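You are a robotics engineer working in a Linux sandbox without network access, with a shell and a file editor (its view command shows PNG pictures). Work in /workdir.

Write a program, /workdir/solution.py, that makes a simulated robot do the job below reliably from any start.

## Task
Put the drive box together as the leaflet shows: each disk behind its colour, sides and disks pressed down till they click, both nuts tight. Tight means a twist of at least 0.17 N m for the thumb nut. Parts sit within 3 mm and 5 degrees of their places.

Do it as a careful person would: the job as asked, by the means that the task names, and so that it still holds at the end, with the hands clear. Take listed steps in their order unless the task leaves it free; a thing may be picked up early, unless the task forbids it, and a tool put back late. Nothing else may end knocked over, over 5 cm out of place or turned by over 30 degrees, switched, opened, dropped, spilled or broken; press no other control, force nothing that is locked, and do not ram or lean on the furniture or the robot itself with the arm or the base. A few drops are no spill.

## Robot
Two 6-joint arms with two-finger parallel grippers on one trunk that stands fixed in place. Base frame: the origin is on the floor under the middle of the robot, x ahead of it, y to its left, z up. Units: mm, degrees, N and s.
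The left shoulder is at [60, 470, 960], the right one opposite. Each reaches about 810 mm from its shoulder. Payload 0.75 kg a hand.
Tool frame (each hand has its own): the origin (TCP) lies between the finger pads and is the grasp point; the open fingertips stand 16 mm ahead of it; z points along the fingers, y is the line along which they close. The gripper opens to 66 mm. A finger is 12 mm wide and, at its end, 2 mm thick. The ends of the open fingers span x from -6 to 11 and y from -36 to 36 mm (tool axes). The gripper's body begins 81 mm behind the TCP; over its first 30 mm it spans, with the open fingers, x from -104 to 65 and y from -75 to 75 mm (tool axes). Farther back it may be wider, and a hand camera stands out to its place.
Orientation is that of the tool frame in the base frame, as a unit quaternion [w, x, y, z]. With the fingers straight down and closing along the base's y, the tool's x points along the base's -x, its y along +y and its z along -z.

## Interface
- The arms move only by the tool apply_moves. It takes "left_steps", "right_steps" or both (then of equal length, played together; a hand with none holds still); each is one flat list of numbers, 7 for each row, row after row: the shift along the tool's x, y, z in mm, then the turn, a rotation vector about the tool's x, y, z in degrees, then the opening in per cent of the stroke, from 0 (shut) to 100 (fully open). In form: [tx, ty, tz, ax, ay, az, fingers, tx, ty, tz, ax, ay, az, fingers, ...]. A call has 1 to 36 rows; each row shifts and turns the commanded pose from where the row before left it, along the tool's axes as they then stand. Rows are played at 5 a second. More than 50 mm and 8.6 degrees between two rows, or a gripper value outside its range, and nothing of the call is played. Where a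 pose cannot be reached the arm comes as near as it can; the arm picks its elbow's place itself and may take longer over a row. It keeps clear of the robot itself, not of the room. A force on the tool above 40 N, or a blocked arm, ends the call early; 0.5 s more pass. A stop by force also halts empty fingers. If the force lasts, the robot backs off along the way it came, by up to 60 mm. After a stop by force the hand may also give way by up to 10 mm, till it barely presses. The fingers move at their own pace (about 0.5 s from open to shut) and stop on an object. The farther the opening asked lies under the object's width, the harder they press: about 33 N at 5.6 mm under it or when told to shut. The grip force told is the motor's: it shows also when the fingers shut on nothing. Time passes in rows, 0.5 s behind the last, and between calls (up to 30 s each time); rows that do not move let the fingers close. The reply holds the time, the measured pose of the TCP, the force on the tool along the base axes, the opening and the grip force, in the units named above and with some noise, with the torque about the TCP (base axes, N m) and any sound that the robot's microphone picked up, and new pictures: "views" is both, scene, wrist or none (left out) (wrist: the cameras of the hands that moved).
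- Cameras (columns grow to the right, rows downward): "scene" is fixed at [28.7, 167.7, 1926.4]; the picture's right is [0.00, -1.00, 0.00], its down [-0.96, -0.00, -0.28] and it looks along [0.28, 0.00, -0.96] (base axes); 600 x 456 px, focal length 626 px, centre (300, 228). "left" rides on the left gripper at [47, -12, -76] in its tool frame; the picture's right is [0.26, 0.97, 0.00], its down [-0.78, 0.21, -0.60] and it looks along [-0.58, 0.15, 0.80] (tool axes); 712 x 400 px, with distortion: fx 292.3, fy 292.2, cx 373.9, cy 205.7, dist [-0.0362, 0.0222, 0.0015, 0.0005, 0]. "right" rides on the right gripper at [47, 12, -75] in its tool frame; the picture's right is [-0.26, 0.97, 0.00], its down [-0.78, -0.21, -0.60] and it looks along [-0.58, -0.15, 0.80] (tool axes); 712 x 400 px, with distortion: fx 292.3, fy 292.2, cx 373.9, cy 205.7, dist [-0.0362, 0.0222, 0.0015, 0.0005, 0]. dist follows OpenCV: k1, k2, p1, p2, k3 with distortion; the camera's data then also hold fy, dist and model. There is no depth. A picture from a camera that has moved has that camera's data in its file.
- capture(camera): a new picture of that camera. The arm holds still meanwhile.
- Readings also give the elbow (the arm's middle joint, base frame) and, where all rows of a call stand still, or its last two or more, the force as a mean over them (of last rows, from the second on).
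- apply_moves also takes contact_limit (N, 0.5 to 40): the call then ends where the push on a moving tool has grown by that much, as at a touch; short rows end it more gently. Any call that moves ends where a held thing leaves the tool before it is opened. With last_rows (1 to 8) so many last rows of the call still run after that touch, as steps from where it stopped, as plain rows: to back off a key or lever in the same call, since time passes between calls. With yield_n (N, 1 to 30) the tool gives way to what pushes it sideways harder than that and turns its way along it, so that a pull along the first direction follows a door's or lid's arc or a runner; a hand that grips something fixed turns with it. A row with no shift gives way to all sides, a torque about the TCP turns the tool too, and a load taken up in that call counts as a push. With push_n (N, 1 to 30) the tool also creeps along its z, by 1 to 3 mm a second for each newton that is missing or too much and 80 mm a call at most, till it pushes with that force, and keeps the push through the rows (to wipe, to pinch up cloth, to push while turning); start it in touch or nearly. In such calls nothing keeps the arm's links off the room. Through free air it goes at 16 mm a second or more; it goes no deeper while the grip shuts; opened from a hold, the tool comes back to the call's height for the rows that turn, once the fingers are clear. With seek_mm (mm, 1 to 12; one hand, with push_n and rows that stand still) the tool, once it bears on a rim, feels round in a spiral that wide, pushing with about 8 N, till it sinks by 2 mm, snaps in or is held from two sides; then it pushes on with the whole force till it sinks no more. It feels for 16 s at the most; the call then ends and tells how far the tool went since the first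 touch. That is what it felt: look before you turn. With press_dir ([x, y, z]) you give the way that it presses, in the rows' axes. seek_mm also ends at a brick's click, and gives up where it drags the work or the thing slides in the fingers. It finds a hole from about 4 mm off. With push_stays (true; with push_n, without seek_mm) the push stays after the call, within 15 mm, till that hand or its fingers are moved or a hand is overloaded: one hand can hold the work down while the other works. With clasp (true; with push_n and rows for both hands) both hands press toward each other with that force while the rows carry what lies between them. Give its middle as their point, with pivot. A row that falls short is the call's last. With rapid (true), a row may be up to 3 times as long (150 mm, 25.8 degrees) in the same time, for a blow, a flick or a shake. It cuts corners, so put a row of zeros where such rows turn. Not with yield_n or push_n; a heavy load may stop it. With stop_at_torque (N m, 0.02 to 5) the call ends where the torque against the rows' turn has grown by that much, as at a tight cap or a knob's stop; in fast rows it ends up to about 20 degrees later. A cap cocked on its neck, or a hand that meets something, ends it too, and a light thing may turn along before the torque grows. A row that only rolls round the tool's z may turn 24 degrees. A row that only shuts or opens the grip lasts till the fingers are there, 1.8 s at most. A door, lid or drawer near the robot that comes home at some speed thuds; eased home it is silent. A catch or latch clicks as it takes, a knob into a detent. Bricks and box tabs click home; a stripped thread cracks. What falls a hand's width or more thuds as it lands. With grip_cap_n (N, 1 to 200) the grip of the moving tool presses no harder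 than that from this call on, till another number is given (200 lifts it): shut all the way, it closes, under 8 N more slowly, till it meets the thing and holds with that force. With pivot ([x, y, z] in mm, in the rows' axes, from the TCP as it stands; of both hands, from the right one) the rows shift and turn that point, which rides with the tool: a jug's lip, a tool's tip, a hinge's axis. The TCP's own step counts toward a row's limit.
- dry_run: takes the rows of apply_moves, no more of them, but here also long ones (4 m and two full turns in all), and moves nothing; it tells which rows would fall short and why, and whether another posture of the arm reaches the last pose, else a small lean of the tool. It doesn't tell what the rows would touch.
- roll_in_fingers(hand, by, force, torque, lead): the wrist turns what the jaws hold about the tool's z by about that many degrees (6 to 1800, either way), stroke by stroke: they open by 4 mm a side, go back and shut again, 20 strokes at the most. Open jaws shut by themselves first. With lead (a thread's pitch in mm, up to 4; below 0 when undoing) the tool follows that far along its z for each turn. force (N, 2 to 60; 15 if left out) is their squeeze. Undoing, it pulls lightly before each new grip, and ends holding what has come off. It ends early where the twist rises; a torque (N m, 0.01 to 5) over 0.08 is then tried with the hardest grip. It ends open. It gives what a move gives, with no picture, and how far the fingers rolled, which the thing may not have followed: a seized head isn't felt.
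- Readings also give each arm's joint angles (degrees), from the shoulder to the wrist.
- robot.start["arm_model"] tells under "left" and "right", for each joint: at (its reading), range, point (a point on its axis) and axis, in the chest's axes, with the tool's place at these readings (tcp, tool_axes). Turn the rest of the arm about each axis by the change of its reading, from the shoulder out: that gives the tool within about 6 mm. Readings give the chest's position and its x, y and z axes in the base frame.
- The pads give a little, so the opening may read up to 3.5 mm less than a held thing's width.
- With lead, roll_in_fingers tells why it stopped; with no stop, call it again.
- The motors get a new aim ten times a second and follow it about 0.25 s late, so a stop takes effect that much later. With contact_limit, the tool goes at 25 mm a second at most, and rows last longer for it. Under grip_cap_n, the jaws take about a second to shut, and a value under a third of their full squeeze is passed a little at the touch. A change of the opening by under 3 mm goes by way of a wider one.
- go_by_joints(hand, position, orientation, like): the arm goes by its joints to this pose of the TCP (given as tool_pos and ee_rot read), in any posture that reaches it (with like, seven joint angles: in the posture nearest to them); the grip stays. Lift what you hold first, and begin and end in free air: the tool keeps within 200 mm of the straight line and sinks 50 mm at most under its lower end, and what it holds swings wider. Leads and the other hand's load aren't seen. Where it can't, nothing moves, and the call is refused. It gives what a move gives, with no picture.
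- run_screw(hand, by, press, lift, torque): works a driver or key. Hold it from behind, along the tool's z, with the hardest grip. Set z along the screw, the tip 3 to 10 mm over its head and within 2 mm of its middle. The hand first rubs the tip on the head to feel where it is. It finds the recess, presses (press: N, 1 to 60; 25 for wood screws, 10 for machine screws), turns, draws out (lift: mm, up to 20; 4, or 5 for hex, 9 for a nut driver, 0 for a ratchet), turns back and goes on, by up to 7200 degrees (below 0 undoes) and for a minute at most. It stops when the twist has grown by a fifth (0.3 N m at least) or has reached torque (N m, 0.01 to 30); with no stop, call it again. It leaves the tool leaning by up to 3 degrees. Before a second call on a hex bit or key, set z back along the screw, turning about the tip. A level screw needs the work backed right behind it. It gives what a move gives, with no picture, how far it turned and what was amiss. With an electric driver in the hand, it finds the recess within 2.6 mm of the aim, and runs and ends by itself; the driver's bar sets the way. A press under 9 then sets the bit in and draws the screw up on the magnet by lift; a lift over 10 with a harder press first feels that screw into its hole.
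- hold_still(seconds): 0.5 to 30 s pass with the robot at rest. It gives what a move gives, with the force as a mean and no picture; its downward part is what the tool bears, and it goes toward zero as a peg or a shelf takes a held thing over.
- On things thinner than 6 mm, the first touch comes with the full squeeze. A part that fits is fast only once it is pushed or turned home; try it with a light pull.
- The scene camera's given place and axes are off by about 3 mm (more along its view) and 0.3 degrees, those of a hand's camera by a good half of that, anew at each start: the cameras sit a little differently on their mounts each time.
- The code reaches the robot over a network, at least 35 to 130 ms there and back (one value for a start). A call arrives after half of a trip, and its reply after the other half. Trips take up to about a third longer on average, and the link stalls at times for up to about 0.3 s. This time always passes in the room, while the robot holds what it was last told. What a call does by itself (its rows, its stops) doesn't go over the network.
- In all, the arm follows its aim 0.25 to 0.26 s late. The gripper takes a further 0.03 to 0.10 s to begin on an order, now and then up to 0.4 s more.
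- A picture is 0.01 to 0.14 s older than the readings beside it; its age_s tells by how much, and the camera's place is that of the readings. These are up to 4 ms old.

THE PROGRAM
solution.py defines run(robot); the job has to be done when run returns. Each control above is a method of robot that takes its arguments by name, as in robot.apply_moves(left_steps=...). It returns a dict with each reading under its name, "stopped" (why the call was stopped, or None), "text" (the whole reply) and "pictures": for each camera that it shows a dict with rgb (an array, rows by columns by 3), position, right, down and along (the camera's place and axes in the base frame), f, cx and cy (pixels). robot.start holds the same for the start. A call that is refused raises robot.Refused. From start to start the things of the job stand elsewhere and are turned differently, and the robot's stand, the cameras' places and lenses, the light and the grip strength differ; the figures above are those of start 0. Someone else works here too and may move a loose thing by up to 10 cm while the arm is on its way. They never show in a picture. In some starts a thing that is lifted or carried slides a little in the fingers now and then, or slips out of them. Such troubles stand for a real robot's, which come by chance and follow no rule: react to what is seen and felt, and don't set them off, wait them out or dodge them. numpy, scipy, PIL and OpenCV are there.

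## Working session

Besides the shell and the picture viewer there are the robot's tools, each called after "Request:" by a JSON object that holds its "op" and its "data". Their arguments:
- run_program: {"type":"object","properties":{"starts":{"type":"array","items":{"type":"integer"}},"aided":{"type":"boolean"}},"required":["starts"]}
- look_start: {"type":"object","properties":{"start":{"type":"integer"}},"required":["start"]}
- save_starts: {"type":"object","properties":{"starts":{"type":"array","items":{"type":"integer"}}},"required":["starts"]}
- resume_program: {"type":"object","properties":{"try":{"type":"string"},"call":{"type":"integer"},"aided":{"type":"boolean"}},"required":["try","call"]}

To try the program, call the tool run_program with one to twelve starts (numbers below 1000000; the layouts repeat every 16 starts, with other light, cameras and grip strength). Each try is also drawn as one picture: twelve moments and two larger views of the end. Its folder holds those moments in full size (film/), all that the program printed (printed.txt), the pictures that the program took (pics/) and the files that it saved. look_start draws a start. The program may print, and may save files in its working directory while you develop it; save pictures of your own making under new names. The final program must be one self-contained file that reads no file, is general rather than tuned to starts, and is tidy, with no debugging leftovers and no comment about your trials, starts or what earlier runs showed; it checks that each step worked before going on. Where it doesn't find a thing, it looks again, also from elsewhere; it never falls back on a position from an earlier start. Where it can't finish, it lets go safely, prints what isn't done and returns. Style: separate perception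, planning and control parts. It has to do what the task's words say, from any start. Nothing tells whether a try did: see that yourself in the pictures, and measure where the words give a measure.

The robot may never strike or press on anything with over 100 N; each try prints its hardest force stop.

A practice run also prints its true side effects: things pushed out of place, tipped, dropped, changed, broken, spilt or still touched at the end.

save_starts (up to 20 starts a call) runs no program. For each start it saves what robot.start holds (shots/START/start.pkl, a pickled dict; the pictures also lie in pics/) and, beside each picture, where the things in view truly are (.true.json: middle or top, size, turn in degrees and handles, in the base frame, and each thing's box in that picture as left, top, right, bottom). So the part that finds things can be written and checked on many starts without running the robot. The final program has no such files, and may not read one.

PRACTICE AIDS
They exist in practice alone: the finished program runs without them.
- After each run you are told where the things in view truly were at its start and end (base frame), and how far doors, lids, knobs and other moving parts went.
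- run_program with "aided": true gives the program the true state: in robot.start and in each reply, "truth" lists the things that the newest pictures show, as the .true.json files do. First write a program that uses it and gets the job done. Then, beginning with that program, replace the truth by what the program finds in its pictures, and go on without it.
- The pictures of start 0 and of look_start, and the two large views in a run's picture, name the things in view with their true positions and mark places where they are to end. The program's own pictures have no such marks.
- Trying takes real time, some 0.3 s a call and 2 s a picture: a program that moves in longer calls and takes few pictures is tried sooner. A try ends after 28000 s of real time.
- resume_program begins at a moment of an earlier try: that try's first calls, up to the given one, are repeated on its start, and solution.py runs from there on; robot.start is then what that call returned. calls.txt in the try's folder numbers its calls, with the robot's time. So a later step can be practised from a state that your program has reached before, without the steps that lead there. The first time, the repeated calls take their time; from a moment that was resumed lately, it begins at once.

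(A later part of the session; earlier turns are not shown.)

```bash
cd /workdir; cat src/d_world.py; 
```

```text
# =====================================================================================================
# Perception, part 2: calibrating the arms and keeping track of the parts
# =====================================================================================================

SURVEYED = 170.0  # how far from its target a close look reaches


def fuse(state, covariance, predict, fit, noise):
    """Kalman update of `state` by a fit; `predict` maps a state to the fitted frame."""
    soften = np.linalg.inv(np.eye(6) + fit.information @ noise)
    information, pull = soften @ fit.information, soften @ fit.pull
    guess = state
    for _ in range(3):
        miss, slope = linearise(predict, guess, fit.frame)
        gain = covariance @ slope.T @ np.linalg.inv(np.eye(6) + information @ slope @ covariance @ slope.T)
        better = state + gain @ (pull - information @ (miss + slope @ (state - guess)))
        settled, guess = np.abs(better - guess).max() < 0.2, better
        if settled:
            break
    covariance = covariance - gain @ information @ slope @ covariance
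    return guess, (covariance + covariance.T) / 2


def linearise(predict, state, frame):
    """The step from `frame` to the predicted frame, and how it changes with the state."""
    back = inv(frame)
    miss = to_step(back @ predict(state))
    return miss, np.array([to_step(back @ predict(state + nudge)) - miss for nudge in 0.01 * np.eye(len(state))]).T * 100


def seen_as(frame, covariance):
    """Turns the covariance of a camera's pose into that of a frame which it sees."""
    carry = step_map(inv(frame))
    return carry @ covariance @ carry.T


class Calibration:
    """The board's place, and for each arm the errors of its foot, its joint readings and its camera's mount."""
    FIRST = {'left': 4, 'right': 22}
    ARM_DOUBT = [3, 3, 3, 0.4, 0.4, 0.4, 0.8, 0.8, 1, 2.5, 2.5, 4.5, 2, 2, 2, 0.2, 0.2, 0.2]
    ARM_DRIFT = [0.05, 0.05, 0.05, 0, 0, 0, 0.003, 0.005, 0.005, 0.02, 0.02, 0.02, 0.02, 0.02, 0.02, 0, 0, 0]

    def __init__(self):
        self.state = np.r_[0, 0, USUAL_BOARD_HEIGHT, 0, np.zeros(36)]
        self.covariance = np.diag(np.r_[np.zeros(4), self.ARM_DOUBT, self.ARM_DOUBT] ** 2)

    def set_board(self, frame):
        self.state[:4] = *frame[:3, 3], heading(frame)
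        self.covariance[:4], self.covariance[:, :4] = 0, 0
        self.covariance[:4, :4] = np.diag([8.0, 8.0, 8.0, 1.0]) ** 2

    def doubt_board(self, mm):
        """Allows for the board having slid by about that much."""
        self.covariance[:4, :4] += np.diag([mm, mm, 0, mm / 3]) ** 2

    def drift(self, side):
        index = self.FIRST[side] + np.arange(18)
        self.covariance[index, index] += np.square(self.ARM_DRIFT)
        self.doubt_board(0.1)

    def _errors(self, side, state):
        return (self.state if state is None else state)[self.FIRST[side]:][:18].reshape(3, 6)

    def board(self, state=None):
        x, y, z, yaw = (self.state if state is None else state)[:4]
        return pose((x, y, z), rot(z=yaw))

    def shoulder(self, side, state=None):
        return inv(self.board(state)) @ pose(SHOULDER[side]) @ from_step(self._errors(side, state)[0])

    def mount(self, side, state=None):
        return CAMERA_MOUNT[side] @ from_step(self._errors(side, state)[2])

    def tool(self, side, joints, state=None):
        """Where the tool truly is, in the board frame, at these joint readings."""
        return self.shoulder(side, state) @ arm_chain(joints + self._errors(side, state)[1])[2]

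    def bodies(self, side, joints, width):
        shoulder = self.shoulder(side)
        return [(shape, shoulder @ place) for shape, place in arm_bodies(joints + self._errors(side, None)[1], width)]

    def joints(self, side, tool):
        """The joint readings at which the tool truly has this pose."""
        return arm_joints(inv(self.shoulder(side)) @ tool) - self._errors(side, None)[1]

    def expect(self, predict):
        frame = predict(self.state)
        slope = linearise(predict, self.state, frame)[1]
        return frame, slope @ self.covariance @ slope.T

    def update(self, predict, fit, noise):
        self.state, self.covariance = fuse(self.state, self.covariance, predict, fit, noise)


class Sight:
    """A picture together with the pose of the board in its camera."""

    def __init__(self, camera, view, frame, score):
        self.camera, self.view, self.frame, self.score = camera, view, frame, score


def plan_view(view, frame, xs, ys, z):
    """Tones of a grid of points on a level plane, which of them the picture shows, and the points in the camera."""
    points = apply(frame, np.stack(np.broadcast_arrays(xs[:, None], ys[None, :], z), axis=-1))
    pixels = view.pixels(points).clip(-1e4, 1e4)
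    return tones(view.colours(pixels)), view.shows(pixels) & (points[..., 2] > 20), points


def rectangle_kernel(half_x, half_y, yaw, cell, border):
    """+1 inside a turned rectangle and -1 on a border round it."""
    reach = int(np.hypot(half_x + border, half_y + border) / cell)
    x, y = np.mgrid[-reach:reach + 1, -reach:reach + 1] * cell
    cos, sin = np.cos(np.radians(yaw)), np.sin(np.radians(yaw))
    outside = np.maximum(np.abs(cos * x + sin * y) - half_x, np.abs(cos * y - sin * x) - half_y)
    return np.where(outside < 0, 1, np.where(outside < border, -1, 0)).astype(np.float32)


def guess_board(view):
    """The board's pose in the base frame, from the blue rectangle that it makes on the pale table."""
    cell = 8.0
    xs, ys = np.arange(0, 1000, cell), np.arange(-900, 900, cell)
    tone, shown, _ = plan_view(view, inv(view.read), xs, ys, USUAL_BOARD_HEIGHT)
    unlike = np.median(tone[shown & (tone[..., 0] > np.percentile(tone[shown][:, 0], 75))], axis=0) - tone
    blue = np.clip(unlike[..., 1:].sum(-1) / 0.2 - 1, 0, 1)
    pale = np.clip(2 - unlike[..., 0] / 0.25, 0, 1) * (1 - blue)
    evidence = ((blue - 0.5 * pale) * shown).astype(np.float32)
    yaws = np.arange(-60, 61, 2.0)
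    scores = np.array([cv2.filter2D(evidence, -1, rectangle_kernel(np.ptp(BOARD_XS) / 2, BOARD_HALF_Y, yaw, cell, 24),
                                    borderType=cv2.BORDER_CONSTANT) for yaw in yaws])
    k, i, j = np.unravel_index(scores.argmax(), scores.shape)
    return pose((xs[i], ys[j], USUAL_BOARD_HEIGHT), rot(z=yaws[k])) @ shift(-np.mean(BOARD_XS))


def edge_field(tone):
    """The direction of edges as doubled angles, so that their sign is lost; about 1 long at a clear edge."""
    along_x, along_y = np.gradient(np.atleast_3d(cv2.GaussianBlur(tone, (0, 0), 1.0)), axis=(0, 1))
    energy = (along_x ** 2 + along_y ** 2).sum(-1) + 0.03 ** 2
    return (along_x ** 2 - along_y ** 2).sum(-1) / energy, (2 * along_x * along_y).sum(-1) / energy


def footprint(corners, cell):
    """A picture, centred on the origin, of the outline that these corners have from above."""
    reach = int(np.abs(corners[:, :2]).max() / cell) + 5
    rim = cv2.convexHull(np.rint(16 * (corners[:, 1::-1] / cell + reach)).astype(np.int32))
    return cv2.fillConvexPoly(np.zeros((2 * reach + 1,) * 2, np.uint8), rim, 255, cv2.LINE_AA, 4).astype(np.float32) / 255


def likely_places(sight, shape, floor, known):
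    """(score, pose) of the spots where a picture seems to show a shape that lies on a floor of this height."""
    cell = 2.5
    xs, ys = np.arange(-330, 270, cell), np.arange(-520, 620, cell)
    corners = shape.solids[0].corners
    tone, shown, points = plan_view(sight.view, sight.frame, xs, ys, floor + corners[:, 2].max())
    depth, expected = cast(sight.view, known, sight.view.pixels(points[shown]))
    bare = depth > points[shown][:, 2] - 12
    if bare.sum() < 100:
        return []
    light = np.nanmedian((tone[shown] - expected)[bare], axis=0)
    shown[shown] = bare
    unlike = np.linalg.norm((tone - light - tones(PAINT[shape.solids[0].paint][0])) * (1, 2, 2), axis=-1)
    maps = [(each * shown).astype(np.float32) for each in (*edge_field(tone), np.exp(-(unlike / 0.6) ** 2))]
    yaws = np.arange(0, 180, 3) if np.ptp(corners, axis=0).max() > 30 else [0]
    scores = []
    for yaw in yaws:
        inside = footprint(corners @ rot(z=yaw).T, cell)
        rim = np.array(edge_field(0.1 * inside[..., None]))
        kernels = [*rim / np.hypot(*rim).sum(), 0.5 * inside / inside.sum()]
        scores.append(sum(cv2.filter2D(each, -1, kernel, borderType=cv2.BORDER_CONSTANT)
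                          for each, kernel in zip(maps, kernels)))
    best, turns = np.max(scores, axis=0), np.argmax(scores, axis=0)
    peaks = np.argwhere((best == cv2.dilate(best, np.ones((15, 15), np.uint8))) & (best > 0.6))
    return [(float(best[i, j]), shift(xs[i], ys[j], floor) @ turn(z=yaws[turns[i, j]])) for i, j in peaks]


def relief(sight, *neighbours):
    """Points of the board frame on the edges that a picture shows, by where they lie in pictures from close by."""
    def tone(view):
        return tones(view.smooth) * np.float32([1, 2.5, 2.5])

    def patches(picture, pixels):
        patch = cv2.remap(picture, pixels.astype(np.float32), None, cv2.INTER_LINEAR)
        patch -= patch.mean(0)
        return patch / np.sqrt(np.einsum('ijk,ijk->j', patch, patch) + 0.03 ** 2)[:, None]

    edges = cv2.Canny(np.clip(80 * tone(sight.view) + (-220, 128, 128), 0, 255).astype(np.uint8), 20, 40)
    pixels = np.argwhere((edges > 0) & (sight.view.usable > 0))[:30000, ::-1]
    pixels = pixels + 1.7 * np.array(list(itertools.product((0, -1, 1), repeat=2)))[:, None]
    rays, own = sight.view.rays(pixels), patches(tone(sight.view), pixels)
    depths = 1 / np.linspace(1 / 110, 1 / 600, 270)
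    costs = np.zeros((len(depths), pixels.shape[1]))
    for other in neighbours:
        frame, picture = other.frame @ inv(sight.frame), tone(other.view)
        for cost, depth in zip(costs, depths):
            at = other.view.pixels(apply(frame, depth * rays))
            cost += np.where(other.view.shows(at[0]), ((patches(picture, at) - own) ** 2).sum(0).sum(1), 1)
    best, least = costs.argmin(0), costs.min(0)
    rival = np.where(np.abs(np.arange(len(depths))[:, None] - best) > 4, costs, np.inf).min(0)
    sure = (least < 0.25) & (rival > 1.5 * least + 0.04)
    return apply(inv(sight.frame), (rays[0] * depths[best, None])[sure])


def box_on_points(shape, points):
    """The pose at which the faces, and above all the edges, of a shape's bounding box meet most of these points."""
    rng, half = np.random.default_rng(0), (shape.high - shape.low) / 2
    points = rng.permutation(points[np.unique(points // 3, axis=0, return_index=True)[1]])[:500]
    turns = Rotation.from_quat(rng.normal(size=(3000, 4))).as_matrix()
    places = rng.choice(points, 3000) + (turns @ (half * rng.uniform(-1, 1, (3000, 3)))[..., None])[..., 0]
    for scale in 0.4 * 0.88 ** np.arange(28):
        outside = np.sort(np.abs((points - places[:, None]) @ turns) - half) / (2 + 15 * scale)
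        nearness = 1 / (1 + outside[..., 1:] ** 2)
        scores = (nearness[..., 1] * (1 + nearness[..., 0])).mean(1) - 0.001 * places[:, 2]
        best = np.tile(np.argsort(-scores)[:50], 10)
        steps = scale * rng.normal(size=(500, 6)) * (np.arange(500) >= 50)[:, None] * (rng.random((500, 6)) < 0.4)
        places = places[best] + (turns[best] @ (half.mean() * steps[:, :3, None]))[..., 0]
        turns = turns[best] @ Rotation.from_rotvec(steps[:, 3:]).as_matrix()
    return pose(places[0], turns[0])


def on_edges(points, shape, place, width=2.0):
    """About how many of the points lie on the edges of a shape that has this pose."""
    return np.exp(-0.5 * (shape.tree.query(apply(inv(place), points))[0] / width) ** 2).sum()


def drawn_to(points, shape, place, doubt):
    """A pose near this one at which the shape's edges run through most of the points."""
    rng, points = np.random.default_rng(0), points[::1 + len(points) // 200]
    best = np.zeros((4, 6))
    for scale in 1.5 * 0.75 ** np.arange(8):
        steps = np.vstack([best, np.repeat(best, 15, axis=0) + scale * rng.multivariate_normal(np.zeros(6), doubt, 60)])
        counts = np.array([on_edges(points, shape, place @ from_step(step), 1 + scale) for step in steps])
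        best = steps[np.argsort(-counts)[:4]]
    return place @ from_step(best[0])


def ways_to_lie(part, box):
    """The poses that a part may have if its bounding box has about this pose, each with the doubt about it."""
    middle = pose(-part.shape.middle)
    if part.kind != 'nut':
        return [(box @ middle @ flip, seen_as(middle, spread(3, 2.5))) for flip in part.shape.flips]
    lies = [turn(z=yaw) @ turn(y=lean) @ middle
            for yaw, lean in [(0, 0), (0, 180), *itertools.product(range(0, 360, 30), (NUT_LEAN, 90))]]
    return [(grounded(part.shape, pose(box[:3, 3]) @ lie), seen_as(lie, spread((2, 2, 0.3), (0.5, 0.5, 8))))
            for lie in lies]


def name_colours(sight, points):
    """Which of the disks' colours a picture shows at each of four points of the board frame; None if unclear."""
    pixels = sight.view.pixels(apply(sight.frame, points))
    if not sight.view.shows(pixels).all():
        return None
    seen = tones(sight.view.colours(pixels[None])[0])[:, 1:]
    known = {colour: tones(np.mean(PAINT[colour], axis=0))[1:] for colour in DISK_COLOURS}

    def likeness(order):
        return np.corrcoef(*[(each - each.mean(0)).ravel() for each in (seen, np.array([known[c] for c in order]))])[0, 1]

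    best = max(itertools.permutations(DISK_COLOURS), key=likeness)
    return best if likeness(best) > 0.9 else None


class World:
    """All that is known of the board, the parts and the hands."""
    GOOD_FIT, FAIR_FIT, POOR_FIT, GOOD_RATING, FEWEST_POINTS = 0.5, 0.42, 0.33, 0.62, 20

    def __init__(self):
        self.calibration = Calibration()
        self.board = Part('fixture', 'board', board_shape(), np.eye(4))
        self.base = Part('fixture', 'base', base_shape(), np.eye(4))
        self.parts = kit_list()
        self.joints, self.width = {}, {}

    def take_readings(self, reply):
        for side in SIDES:
            if side + '_tool_pos' in reply:
                angles = np.delete(reply[side + '_joint angles'], 2) * JOINT_SIGNS[side]
                place = np.array(reply[side + '_tool_pos']) - SHOULDER[side]
                read = pose(place, Rotation.from_quat(np.roll(reply[side + '_ee_rot'], -1)).as_matrix())
                self.joints[side] = arm_joints(between(read, pose(place, arm_chain(angles)[2][:3, :3]), 0.5))
                self.width[side] = reply[side + '_width']

    def tool(self, side):
        return self.calibration.tool(side, self.joints[side])

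    def bodies(self, side):
        return self.calibration.bodies(side, self.joints[side], self.width[side])

    def of_kind(self, kind):
        return [part for part in self.parts if part.kind == kind]

    def things(self, but=None):
        """Everything whose pose is known."""
        return [part for part in (self.board, self.base, *self.parts) if part.pose is not None and part is not but]

    def rack(self, part):
        return None if part.rack is None else self.board.pose @ part.rack

    def leans_in_rack(self, part):
        """Whether a disk or card stands so askew in its rack that it would jam if it were lifted as it is."""
        mm, degrees = gap(part.pose, self.rack(part)) if part.slotted else (0, 0)
        return mm < 4 and 2 < degrees < 12

    def load(self, side):
        return next((part for part in self.parts if part.hand == side), None)

    def place(self, part):
        """A part's pose in the board frame."""
        return self.tool(part.hand) @ part.pose if part.hand else part.pose

    def _hiders(self, camera, frame, parts):
        """The given parts and the hands, save for the camera's own, as bodies in the camera's frame."""
        bodies = [(part.shape, self.place(part)) for part in parts]
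        bodies += [body for side in SIDES if side != camera for body in self.bodies(side)]
        return [(shape, frame @ place) for shape, place in bodies]

    def _fit_landmarks(self, camera, view, frame, covariance):
        landmarks = [(part.shape, part.pose) for part in self.things() if part.landmark]
        others = [part for part in self.things() if not part.landmark]
        return Fit(view, landmarks, frame, covariance, self._hiders(camera, frame, others))

    def overview(self, picture):
        """The scene camera's sight of the board."""
        view = View(picture)
        fit = self._fit_landmarks('scene', view, inv(view.read) @ self.calibration.board(), spread(10, (0.4, 0.4, 1.5)))
        return Sight('scene', view, fit.frame, fit.score)

    def find_board(self, picture):
        """Looks for the board all over the scene camera's picture. Tells whether it is there."""
        self.calibration.set_board(guess_board(View(picture)))
        sight = self.overview(picture)
        self.calibration.set_board(sight.view.read @ sight.frame)
        return sight.score > self.GOOD_FIT

    def see_fingers(self, side, picture):
        """Refines the camera's mount by where the fingertips stand in its picture."""
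        def predict(state):
            return inv(self.calibration.mount(side, state))

        frame, covariance = self.calibration.expect(predict)
        fit = Fit(View(picture), fingers_at(self.width[side]), frame, covariance + spread(0.3, 0.05))
        if fit.score > self.GOOD_FIT:
            self.calibration.update(predict, fit, spread(0.15, 0.3))

    def glance(self, side, picture):
        """A hand camera's sight of the board as the calibration has it."""
        view, tool = View(picture), inv(self.calibration.mount(side))
        view.blank([(shape, tool @ place) for shape, place in fingers_at(self.width[side])])
        return Sight(side, view, tool @ inv(self.tool(side)), 0.0)

    def see(self, side, picture):
        """Fits the landmarks to a hand camera's picture, and refines the calibration by it."""
        def predict(state):
            return inv(self.calibration.tool(side, self.joints[side], state) @ self.calibration.mount(side, state))

        view = self.glance(side, picture).view
        self.calibration.drift(side)
        frame, covariance = self.calibration.expect(predict)
        fit = self._fit_landmarks(side, view, frame, covariance + seen_as(frame, spread(0.4, 0.15)))
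        if fit.score < self.GOOD_FIT or fit.count < 2 * self.FEWEST_POINTS:
            return Sight(side, view, frame, 0.0)
        self.calibration.update(predict, fit, seen_as(fit.frame, spread(0.2, 0.06)))
        return Sight(side, view, fit.frame, fit.score)

    def read_disks(self, sight):
        """Gives the disks the colours that they show in their racks. Tells whether these are clear."""
        disks = self.of_kind('disk')
        colours = name_colours(sight, [apply(disk.pose, disk.top) for disk in disks])
        for disk, colour in zip(disks, colours or ()):
            disk.name, disk.shape = colour + ' disk', disk_shape(colour)
        return bool(colours)

    def read_swatches(self, sight):
        """Gives each disk the bay behind its colour on the front panel. Tells whether the colours are clear."""
        front, disks = self.of_kind('panel')[1], {disk.name: disk for disk in self.of_kind('disk')}
        colours = name_colours(sight, apply(front.pose, [(-1.6, y, SWATCH_Z) for y in BAYS]))
        if colours:
            front.shape = panel_shape(1, 'white', colours)
            for number, (colour, bay) in enumerate(zip(colours, BAYS), self.parts.index(front) + 1):
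                self.parts[number] = disks[colour + ' disk']
                self.parts[number].seat = disk_seat(bay)
        return bool(colours)

    def guesses(self, part, sight):
        """(likeness, pose) of the places at which a picture seems to show a loose part, the likeliest first."""
        known = self._hiders(sight.camera, sight.frame, self.things(but=part))
        if part.kind == 'lid':
            places = likely_places(sight, part.shape, TABLE_Z / 4, known)
        else:
            places = [(likeness, place) for floor in (0, TABLE_Z)
                      for likeness, place in likely_places(sight, part.shape, floor, known)
                      if floor == ground_height(place)]
        twins = [other for other in self.things(but=part) if other.kind == part.kind]
        return sorted((place for place in places if all(gap(place[1], twin.pose)[0] > 20 for twin in twins)),
                      key=lambda place: -place[0])

    def spot(self, part, sight):
        """Looks for a loose part all over a hand camera's picture. Tells whether it is there."""
        doubt = spread((3, 3, 0.5), 0.5) if part.kind == 'nut' else spread((6, 6, 4), (3, 6, 2))
        rated = []
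        for likeness, place in self.guesses(part, sight)[:4]:
            for yaw in (0, 180) if part.kind == 'backplane' else (0,):
                part.put(place @ turn(z=yaw), doubt)
                score = self.measure(part, sight)
                rated += [(likeness + score, part.pose, part.doubt)] * (score > 0.6)
        part.put(*max(rated, key=lambda each: each[0], default=(0, None, doubt))[1:])
        return bool(rated)

    def match(self, part, place, doubt, sights):
        """Fits a part to several pictures, beginning at this pose. Tells how well it matches them all."""
        part.put(place, doubt, part.hand)
        for share in (0, 0.1):
            part.doubt = part.doubt + share * doubt
            fits = [self._fit_part(part, sight, self.POOR_FIT) for sight in sights]
        return sum(fit.score * fit.count for fit in fits) / (sum(fit.count for fit in fits) + self.FEWEST_POINTS)

    def flip(self, part, sight):
        """Takes a part to be the other way round if it then matches a picture much better. Tells whether it does."""
        place, doubt = part.pose, part.doubt
        scores = [self.match(part, place @ flip, seen_as(flip, doubt), [sight]) for flip in part.shape.flips]
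        best = np.argmax(scores) if max(scores) > max(scores[0] + 0.12, self.GOOD_FIT) else 0
        part.put(place @ part.shape.flips[best], seen_as(part.shape.flips[best], doubt), part.hand)
        return best > 0

    def survey(self, part, groups, target):
        """Points near a target that groups of pictures show, and that lie on nothing known but maybe on this part."""
        for other, (sight, *_) in itertools.product(self.things(but=part), groups):
            if other.kind != 'fixture' and not other.in_box and np.linalg.norm(other.pose[:3, 3] - target) < SURVEYED:
                other.doubt = other.doubt + spread(0.4, 1)
                self.measure(other, sight)
        points = np.vstack([relief(*group) for group in groups])
        points = points[(WORKPLACE.distances(points) < 0) & (np.hypot(*(points - target)[:, :2].T) < SURVEYED)]
        for other in self.things(but=part):
            points = points[other.shape.distances(apply(inv(self.place(other)), points)) > (8 if other.in_box else 3.5)]
        return points

    def rate(self, part, place, doubt, sights, points):
        """Fits a part to pictures, beginning at this pose. Tells how well it then agrees with them, with these points
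        on it and with the things round it, and its pose."""
        score = self.match(part, place, doubt, sights)
        share = on_edges(points, part.shape, part.pose) / (len(points) + self.FEWEST_POINTS)
        sunk = sum(np.mean(other.shape.distances(apply(inv(other.pose) @ part.pose, part.shape.sparse)) < -2)
                   for other in self.things(but=part))
        return score + share / 2 - 3 * sunk, part.pose

    def locate(self, part, groups, target, last):
        """Looks near a target for a part that may lie anyhow. Of poses that look alike it takes the one nearest to
        the last known. Tells whether the part is there."""
        def merit(rating):
            moved = apply(rating[1], part.shape.corners) - apply(last, part.shape.corners)
            return rating[0] - np.linalg.norm(moved, axis=1).mean() / 700

        points, sights, ratings = self.survey(part, groups, target), [group[0] for group in groups], []
        self.points = points #DBG
        while len(points) > self.FEWEST_POINTS and len(ratings) < 3:
            box = box_on_points(part.shape, points)
            on_box = (np.abs(apply(inv(box), points)) < part.shape.high - part.shape.middle + 8).all(1)
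            own, points = points[on_box], points[~on_box]
            _, best = max((self.rate(part, drawn_to(own, part.shape, place, doubt), doubt / 2, sights, own)
                           for place, doubt in ways_to_lie(part, box)), key=lambda rating: rating[0])
            ratings.append(max((self.rate(part, best @ flip, spread(0.2, 0.2), sights, own)
                                for flip in part.shape.flips), key=merit))
        score, place = max(ratings, key=lambda rating: rating[0], default=(0, None))
        part.put(place if score > self.GOOD_RATING else None, spread(1, 1))
        self.rated = [(*r, 0) for r in ratings] #DBG
        return part.pose is not None

    def measure(self, part, sight):
        """Refines a part's pose by a picture. Tells how well the part matched, from 0 to 1."""
        fit = self._fit_part(part, sight, self.FAIR_FIT if part.hand else self.GOOD_FIT)
        return fit.score if fit.count >= self.FEWEST_POINTS else 0.0

    def _fit_part(self, part, sight, least_score):
        if part.hand == sight.camera:
            carrier = inv(self.calibration.mount(part.hand))
        else:
            carrier = sight.frame @ (self.tool(part.hand) if part.hand else np.eye(4))
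        frame = carrier @ part.pose
        hiders = self._hiders(sight.camera, sight.frame, self.things(but=part))
        noise = seen_as(frame, spread(0.1, 0.03))
        fit = Fit(sight.view, [(part.shape, np.eye(4))], frame, part.doubt + 4 * noise, hiders)
        if fit.count >= self.FEWEST_POINTS and fit.score > least_score:
            step, part.doubt = fuse(np.zeros(6), part.doubt, lambda step: frame @ from_step(step), fit, noise)
            part.pose = part.pose @ from_step(step)
        return fit
```

```bash
cd /workdir; sed -n 1,280p src/e_plan.py
```

```text
# =====================================================================================================
# Planning: grips, viewpoints and free ways
# =====================================================================================================

JOINT_LIMITS = np.array([(-120, 120), (-70, 66), (26, 165), (-168, 168), (18, 121), (-168, 168)])
SIGHT_LINE = {'left': np.array([-0.36, 0.12, 0.925]), 'right': np.array([-0.36, -0.12, 0.925])}
PAD = np.array([3.4, 0, 10])
FINGERTIP, TIP_HALF_WIDTH = np.array([3.4, 0, 16]), 4.9
WIDE_GAP, NARROW_GAP, EMPTY = 14.0, 4.0, 0.4
LIFT, HOVER, LARGEST_DROP = 50.0, 14.0, 12
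LEAST_HAND_GAP, GOOD_HAND_GAP, HANDOVER_COST = 9.0, 16.0, 75
FREE_SPOTS = [(-135, y, 0) for y in (-60, -100, -140, -180, 0, 100)] + [(0, 280, 0), (-50, 280, 0)]
STAND_OFF = shift(z=-50)
ASIDE = {'left': shift(-22, 0, -45) @ turn(y=20), 'right': shift(12, 0, -55)}  # before and after a handover
KEEP_OUT = Shape([  # the ground, the room behind and right of the board, where other things stand, and the wall
    *GROUND,
    Solid([(x, y, z) for y in (-600, 260) for x, z in ((150, 0), (285, 270), (450, 270), (450, 0))], 'table'),
    Solid([(x, y, z) for y in (-700, -385) for x, z in ((95, 0), (135, 120), (450, 120), (450, 0))], 'table'),
    block((-250, 450), (515, 700), (0, 700), 'table')])


class Trouble(Exception):
    """A step did not work."""


def slack(joints):
    """Degrees by which the joints stay within their limits."""
    return min((joints - JOINT_LIMITS[:, 0]).min(), (JOINT_LIMITS[:, 1] - joints).min())


def looking(side, target, distance, yaw=0.0, pitch=0.0, roll=0.0):
    """Tool pose from which the hand's camera sees the target between the open fingers."""
    return aimed(target, yaw, pitch, roll) @ pose(-CAMERA_MOUNT[side][:3, 3] - distance * SIGHT_LINE[side])


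def sweep(start, end):
    """A bound on how far any point of the hand moves between two joint poses."""
    return np.abs(end - start) @ (9, 9, 7, 3, 5, 2)


def raised(joints, mm):
    """The posture with the tool higher by so much; where that is out of reach, the tool also swings ahead."""
    tool, across = shift(z=mm) @ arm_chain(joints)[2], rot(z=joints[0])[:, 1]
    for swing in range(60):
        higher = arm_joints(pose(tool[:3, 3], rot(*-swing * across) @ tool[:3, :3]))
        if slack(higher) > 0 and np.abs(higher - joints).max() < 90:
            return higher
    return joints


def ways_up(joints):
    by_shoulder = [np.clip(joints + np.array([0, -1, 0, 0, 0.7, 0]) * degrees, *JOINT_LIMITS.T) for degrees in (12, 25)]
    return [raised(joints, mm) for mm in (40, 80, 120, 170)] + by_shoulder


def parked(side):
    return arm_joints(aimed((250, 60 if side == 'left' else 0, 70)))


class Grip:
    """A way to hold a part. `tool` is the tool's pose in the part's frame as the fingers shut, `hold` its pose once
    the part hangs in them, `width` their opening as they meet the part and `room` how much wider they come."""
    lift, doubt = LIFT, spread((0.5, 0.3, 0.5), (1, 0.5, 0.7))

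    def __init__(self, pad, width, yaw=0.0, pitch=0.0, cost=0.0, room=WIDE_GAP):
        self.tool = self.hold = aimed(pad, yaw, pitch) @ pose(-PAD)
        self.pad, self.width, self.room, self.pitch, self.cost = pad, width, room, pitch, cost + abs(pitch)

    def holds(self, opening):
        """Whether shut fingers with this opening have the part."""
        return max(self.width - 4.5, EMPTY) < opening < self.width + 2


class RimGrip(Grip):
    """A grip on an edge of a flat part. The fingers may meet it askew; they then turn it straight as it is lifted."""
    lift, doubt = 90.0, spread((4, 0.7, 4), (4, 5, 3))

    def __init__(self, edge, thickness, pitch, skew, bite, cost):
        width = (thickness + bite * np.sin(np.radians(abs(skew)))) / np.cos(np.radians(skew))
        super().__init__(edge[:3, 3], width, cost=cost + abs(pitch) / 2 + 4 * abs(skew) - 25 * bite, room=bite - 3)
        inward, to_tool = edge @ aimed((0, 0, 0), 0, pitch), shift(z=bite) @ pose(-FINGERTIP)
        askew = shift(y=-np.sign(skew) * thickness / 2) @ turn(x=skew) @ shift(y=np.sign(skew) * width / 2)
        self.tool, self.hold = inward @ askew @ to_tool, inward @ to_tool

    def holds(self, opening):
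        return EMPTY < opening < self.width + 5


def top_grips(part):
    """The grips from above by which a part can be taken and put in, the best first."""
    pitches = range(-10, 66, 5)
    _, half, top = part.shape.high
    if part.kind == 'backplane':
        grips = [Grip((-2, -6, 9.5 + pitch / 15), 8, 0, pitch) for pitch in (0, 10, 20)]
    elif part.kind == 'panel':
        grips = [Grip((part.top[0], y, top - 13), 7.2, -90, pitch, cost=y) for y in (15, 41) for pitch in pitches]
    elif part.kind == 'lid':
        grips = [Grip((0, 0, 11.5 + pitch / 15), 15, -90, pitch) for pitch in range(0, 31, 5)]
    elif part.kind == 'nut':
        grips = [Grip((0, 0, 8.6 + pitch / 15 - pitch ** 2 / 1500), 2 * NUT_RADIUS, 0, pitch) for pitch in range(0, 41, 4)]
    elif part.name == 'controller':
        grips = [Grip((x, -4, top - 5), 10, 0, pitch, cost=x) for x in (-17, 17) for pitch in pitches]
    else:
        grips = [Grip((x, 0, top - 9), 2 * half, 0, pitch, cost=abs(x)) for x in (0, 12, -12, -24) for pitch in pitches]
    return sorted(grips, key=lambda grip: grip.cost)


def edge_grips(part):
    """Grips on the near edge of a disk or card, which leave its top free for the other hand."""
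    _, half, top = part.shape.high
    return [Grip((x, 0, top - below), 2 * half, 0, pitch) for pitch in range(30, 96, 5)
            for x, below in ((-26, 28), (-24, 12), (-26, 45)) if part.slotted]


def rim_places(part, shares=(-0.8, -0.4, 0, 0.4, 0.8)):
    """Places all round the rim of a flat part, so far from the middle of each edge: a frame with z pointing outward
    and y across the part, the part's thickness there, the way to its far edge, and a cost."""
    plate = (part.shape if part.kind == 'disk' else part.shape.solids[0]).corners
    size = np.ptp(plate, axis=0)
    thin, *wide = np.eye(3)[np.argsort(size)]
    under_pad = np.array(list(itertools.product((-5, 0, 5), np.arange(-20, 20, 0.25), (-14, -5))))
    for outward, across, share in itertools.product((*wide, *-np.array(wide)), (thin, -thin), shares):
        along = np.cross(across, outward)
        edge = pose(plate.min(0) + size / 2 * (1 + outward + share * along), np.c_[along, across, outward])
        inside = under_pad[part.shape.distances(apply(edge, under_pad)) < 0, 1]
        yield edge @ shift(y=(inside.min() + inside.max()) / 2), np.ptp(inside), abs(size @ outward), 30 * abs(share)


def odd_grips(side, part, pitches=(0, -40, 40), skews=(0,), bites=(14,)):
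    """Grips from all sides, for a part that has fallen. On a nut, the two hands' fingers stand crosswise."""
    if part.kind != 'nut':
        return [RimGrip(edge, thickness, *way, cost) for edge, thickness, _, cost in rim_places(part)
                for way in itertools.product(pitches, skews, bites)]
    return [Grip((0, 0, 6 if abs(pitch) > 125 else 10.3), 2 * NUT_RADIUS, yaw, pitch, -abs(pitch), room=8)
            for pitch in range(-165, 181, 15) for yaw in ((0, 180) if side == 'left' else (90, -90))]


class Shove:
    """A way for one fingertip to move a part that no hand can take, from a point just short of its edge towards a
    point on its far edge. A part that lies flat slides till a step stops that edge; then it is tipped over it."""
    OPENING, SHORT, PRESS = 40.0, 5.0, 8.0
    STEEP, LAST_ANGLE = 40, 93

    def __init__(self, near, far, swing=0, pitch=32, roll=90):
        self.start, self.far = np.maximum(near, (-np.inf, -np.inf, ground_height(pose(near)) + 4)), far
        self.span = np.linalg.norm(far - near) - self.SHORT
        rise = np.degrees(np.arcsin((near - far)[2] / np.linalg.norm(far - near)))
        self.steep = rise > self.STEEP
        self.first_angle = rise * self.steep
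        self.tip = FINGERTIP - (0, np.sign(roll) * self.OPENING / 2, 0)
        self.yaw = np.degrees(np.arctan2(*(far - near)[1::-1]))
        self.inward = rot(z=self.yaw)[:, 0]
        self.attitude = aimed((0, 0, 0), self.yaw + swing, pitch, roll) @ pose(-self.tip)

    def sliding(self, mm):
        return shift(z=-min(mm, 2)) @ pose(self.start + mm * self.inward) @ self.attitude

    def pivot(self, mm):
        """About where the far edge bears, if the fingertip is stopped after so far."""
        if self.steep:
            return self.far
        place = (self.start + (mm + self.span) * self.inward) * (1, 1, 0)
        return place + (0, 0, ground_height(pose(place - 15 * self.inward)) + 10)

    def tipping(self, pivot, angle, radius):
        return pose(pivot + rot(z=self.yaw) @ rot(y=angle) @ (-radius, 0, 0)) @ self.attitude


def over_seat(part, height):
    """The tool's pose when it holds a part so high over its seat."""
    return shift(z=height) @ part.seat @ inv(part.pose)


def hand_at(tool, width):
    return [(HAND, tool)] + [(shape, tool @ place) for shape, place in fingers_at(width)]


def hand_gap(one, other, width=20):
    """The distance between two hands at these tool poses."""
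    hands = hand_at(one, width), hand_at(other, width)
    clouds = [np.vstack([apply(place, shape.sparse) for shape, place in hand]) for hand in hands]
    return min(shape.distance(apply(inv(place), cloud))
               for hand, cloud in zip(hands, clouds[::-1]) for shape, place in hand)


def cheapest_first(options):
    """Sorts (cost, thing) pairs, and leaves out those of infinite cost."""
    return sorted((option for option in options if option[0] < np.inf), key=lambda option: option[0])


def beside(tool, options):
    """Those of the (cost, grip) options that leave room for another hand at this pose, the best first."""
    gaps = [min(hand_gap(tool, grip.tool, grip.width + WIDE_GAP), GOOD_HAND_GAP) for _, grip in options]
    return cheapest_first((cost - 20 * room, grip)
                          for room, (cost, grip) in zip(gaps, options) if room > LEAST_HAND_GAP)


def aside(side, tool, other):
    """Where a hand stands before and after a handover in which it and the other hand have these poses."""
    return max((tool @ way for way in (ASIDE[side], STAND_OFF)),
               key=lambda away: min(hand_gap(between(tool, away, share), other, 38) for share in (0.15, 0.5)))


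class Room:
    """What one arm has to keep clear of, as things stand."""

    def __init__(self, world, side, ignore=None, alone=False):
        self.calibration, self.side = world.calibration, side
        parts = [part for part in world.things(but=ignore) if part.kind != 'fixture']
        self.load = [(part.shape, part.pose) for part in parts if part.hand == side]
        self.bodies, self.points = [], np.vstack([apply(each.pose, each.shape.sparse) for each in (world.board, world.base)])
        self.add([(part.shape, world.place(part)) for part in parts if part.hand != side])
        self.add([(DECK, inv(world.calibration.board()))])
        self.add([] if alone else world.bodies(OTHER[side]))

    def add(self, bodies):
        self.bodies += bodies
        self.points = np.vstack([self.points] + [apply(place, shape.sparse) for shape, place in bodies])

    def clearance(self, joints, width):
        """The least distance of the arm and its load from anything, up to 60 mm."""
        moving = self.calibration.bodies(self.side, joints, width)
        moving += [(shape, moving[1][1] @ place) for shape, place in self.load]
        corners = np.vstack([apply(place, shape.corners) for shape, place in moving])
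        distances = [shape.distance(apply(inv(place), self.points)) for shape, place in moving]
        distances += [shape.distance(apply(inv(place), corners)) for shape, place in self.bodies]
        return min(*distances, KEEP_OUT.distance(corners))

    def free_leg(self, start, end, width, needed):
        """Whether the arm keeps the clearance that the function `needed` asks for between two joint poses."""
        length, share = max(sweep(start, end), 1), 0.0
        while share < 1:
            joints = start + share * (end - start)
            room = self.clearance(joints, width)
            if room < needed(joints):
                return False
            share += max(room - 4, 10) / length
        return True

    def route(self, start, goal, width):
        """Joint poses that lead to the goal without touching anything, where need be over the top; or None."""
        ends = [(arm_chain(joints)[2], self.clearance(joints, width)) for joints in (start, goal)]
        for margin in (18.0, 9.0):
            def needed(joints, margin=margin):
                return min(margin, *(there - 2 + 0.15 * gap(tool, arm_chain(joints)[2])[0] for tool, there in ends))

            if self.free_leg(start, goal, width, needed):
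                return [goal]
            ups, downs = ([end] + [top for top in ways_up(end) if self.free_leg(end, top, width, needed)]
                          for end in (start, goal))
            ways = [[up, down] for up in ups for down in downs] + [[ups[-1], parked(self.side), downs[-1]]]
            for way in sorted(ways, key=lambda way: sum(map(sweep, [start, *way], [*way, goal]))):
                if all(self.free_leg(*leg, width, needed) for leg in zip(way, way[1:])):
                    return [stop for stop in way if stop is not start and stop is not goal] + [goal]
        return None


class Planner:
    def __init__(self, world):
        self.world, self.calibration = world, world.calibration

    def reaches(self, side, *tools, leeway=0):
        return all(slack(self.calibration.joints(side, tool)) > -leeway for tool in tools)

    def bearing(self, side, point):
        """The direction from a shoulder to a point, as a yaw."""
        x, y, _ = np.asarray(point) - self.calibration.shoulder(side)[:3, 3]
        return np.degrees(np.arctan2(y, x))

    def can_work(self, side, part, tool, width, heights, leeway=0):
        """Whether the hand reaches these heights over a pose, and clears all but the part at the first."""
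        tools = [shift(z=height) @ tool for height in heights]
        if not self.reaches(side, *tools, leeway=leeway):
            return False
        room = Room(self.world, side, ignore=part, alone=True)
        return room.clearance(self.calibration.joints(side, tools[0]), width) > 2

    def nearer_hand(self, point):
```

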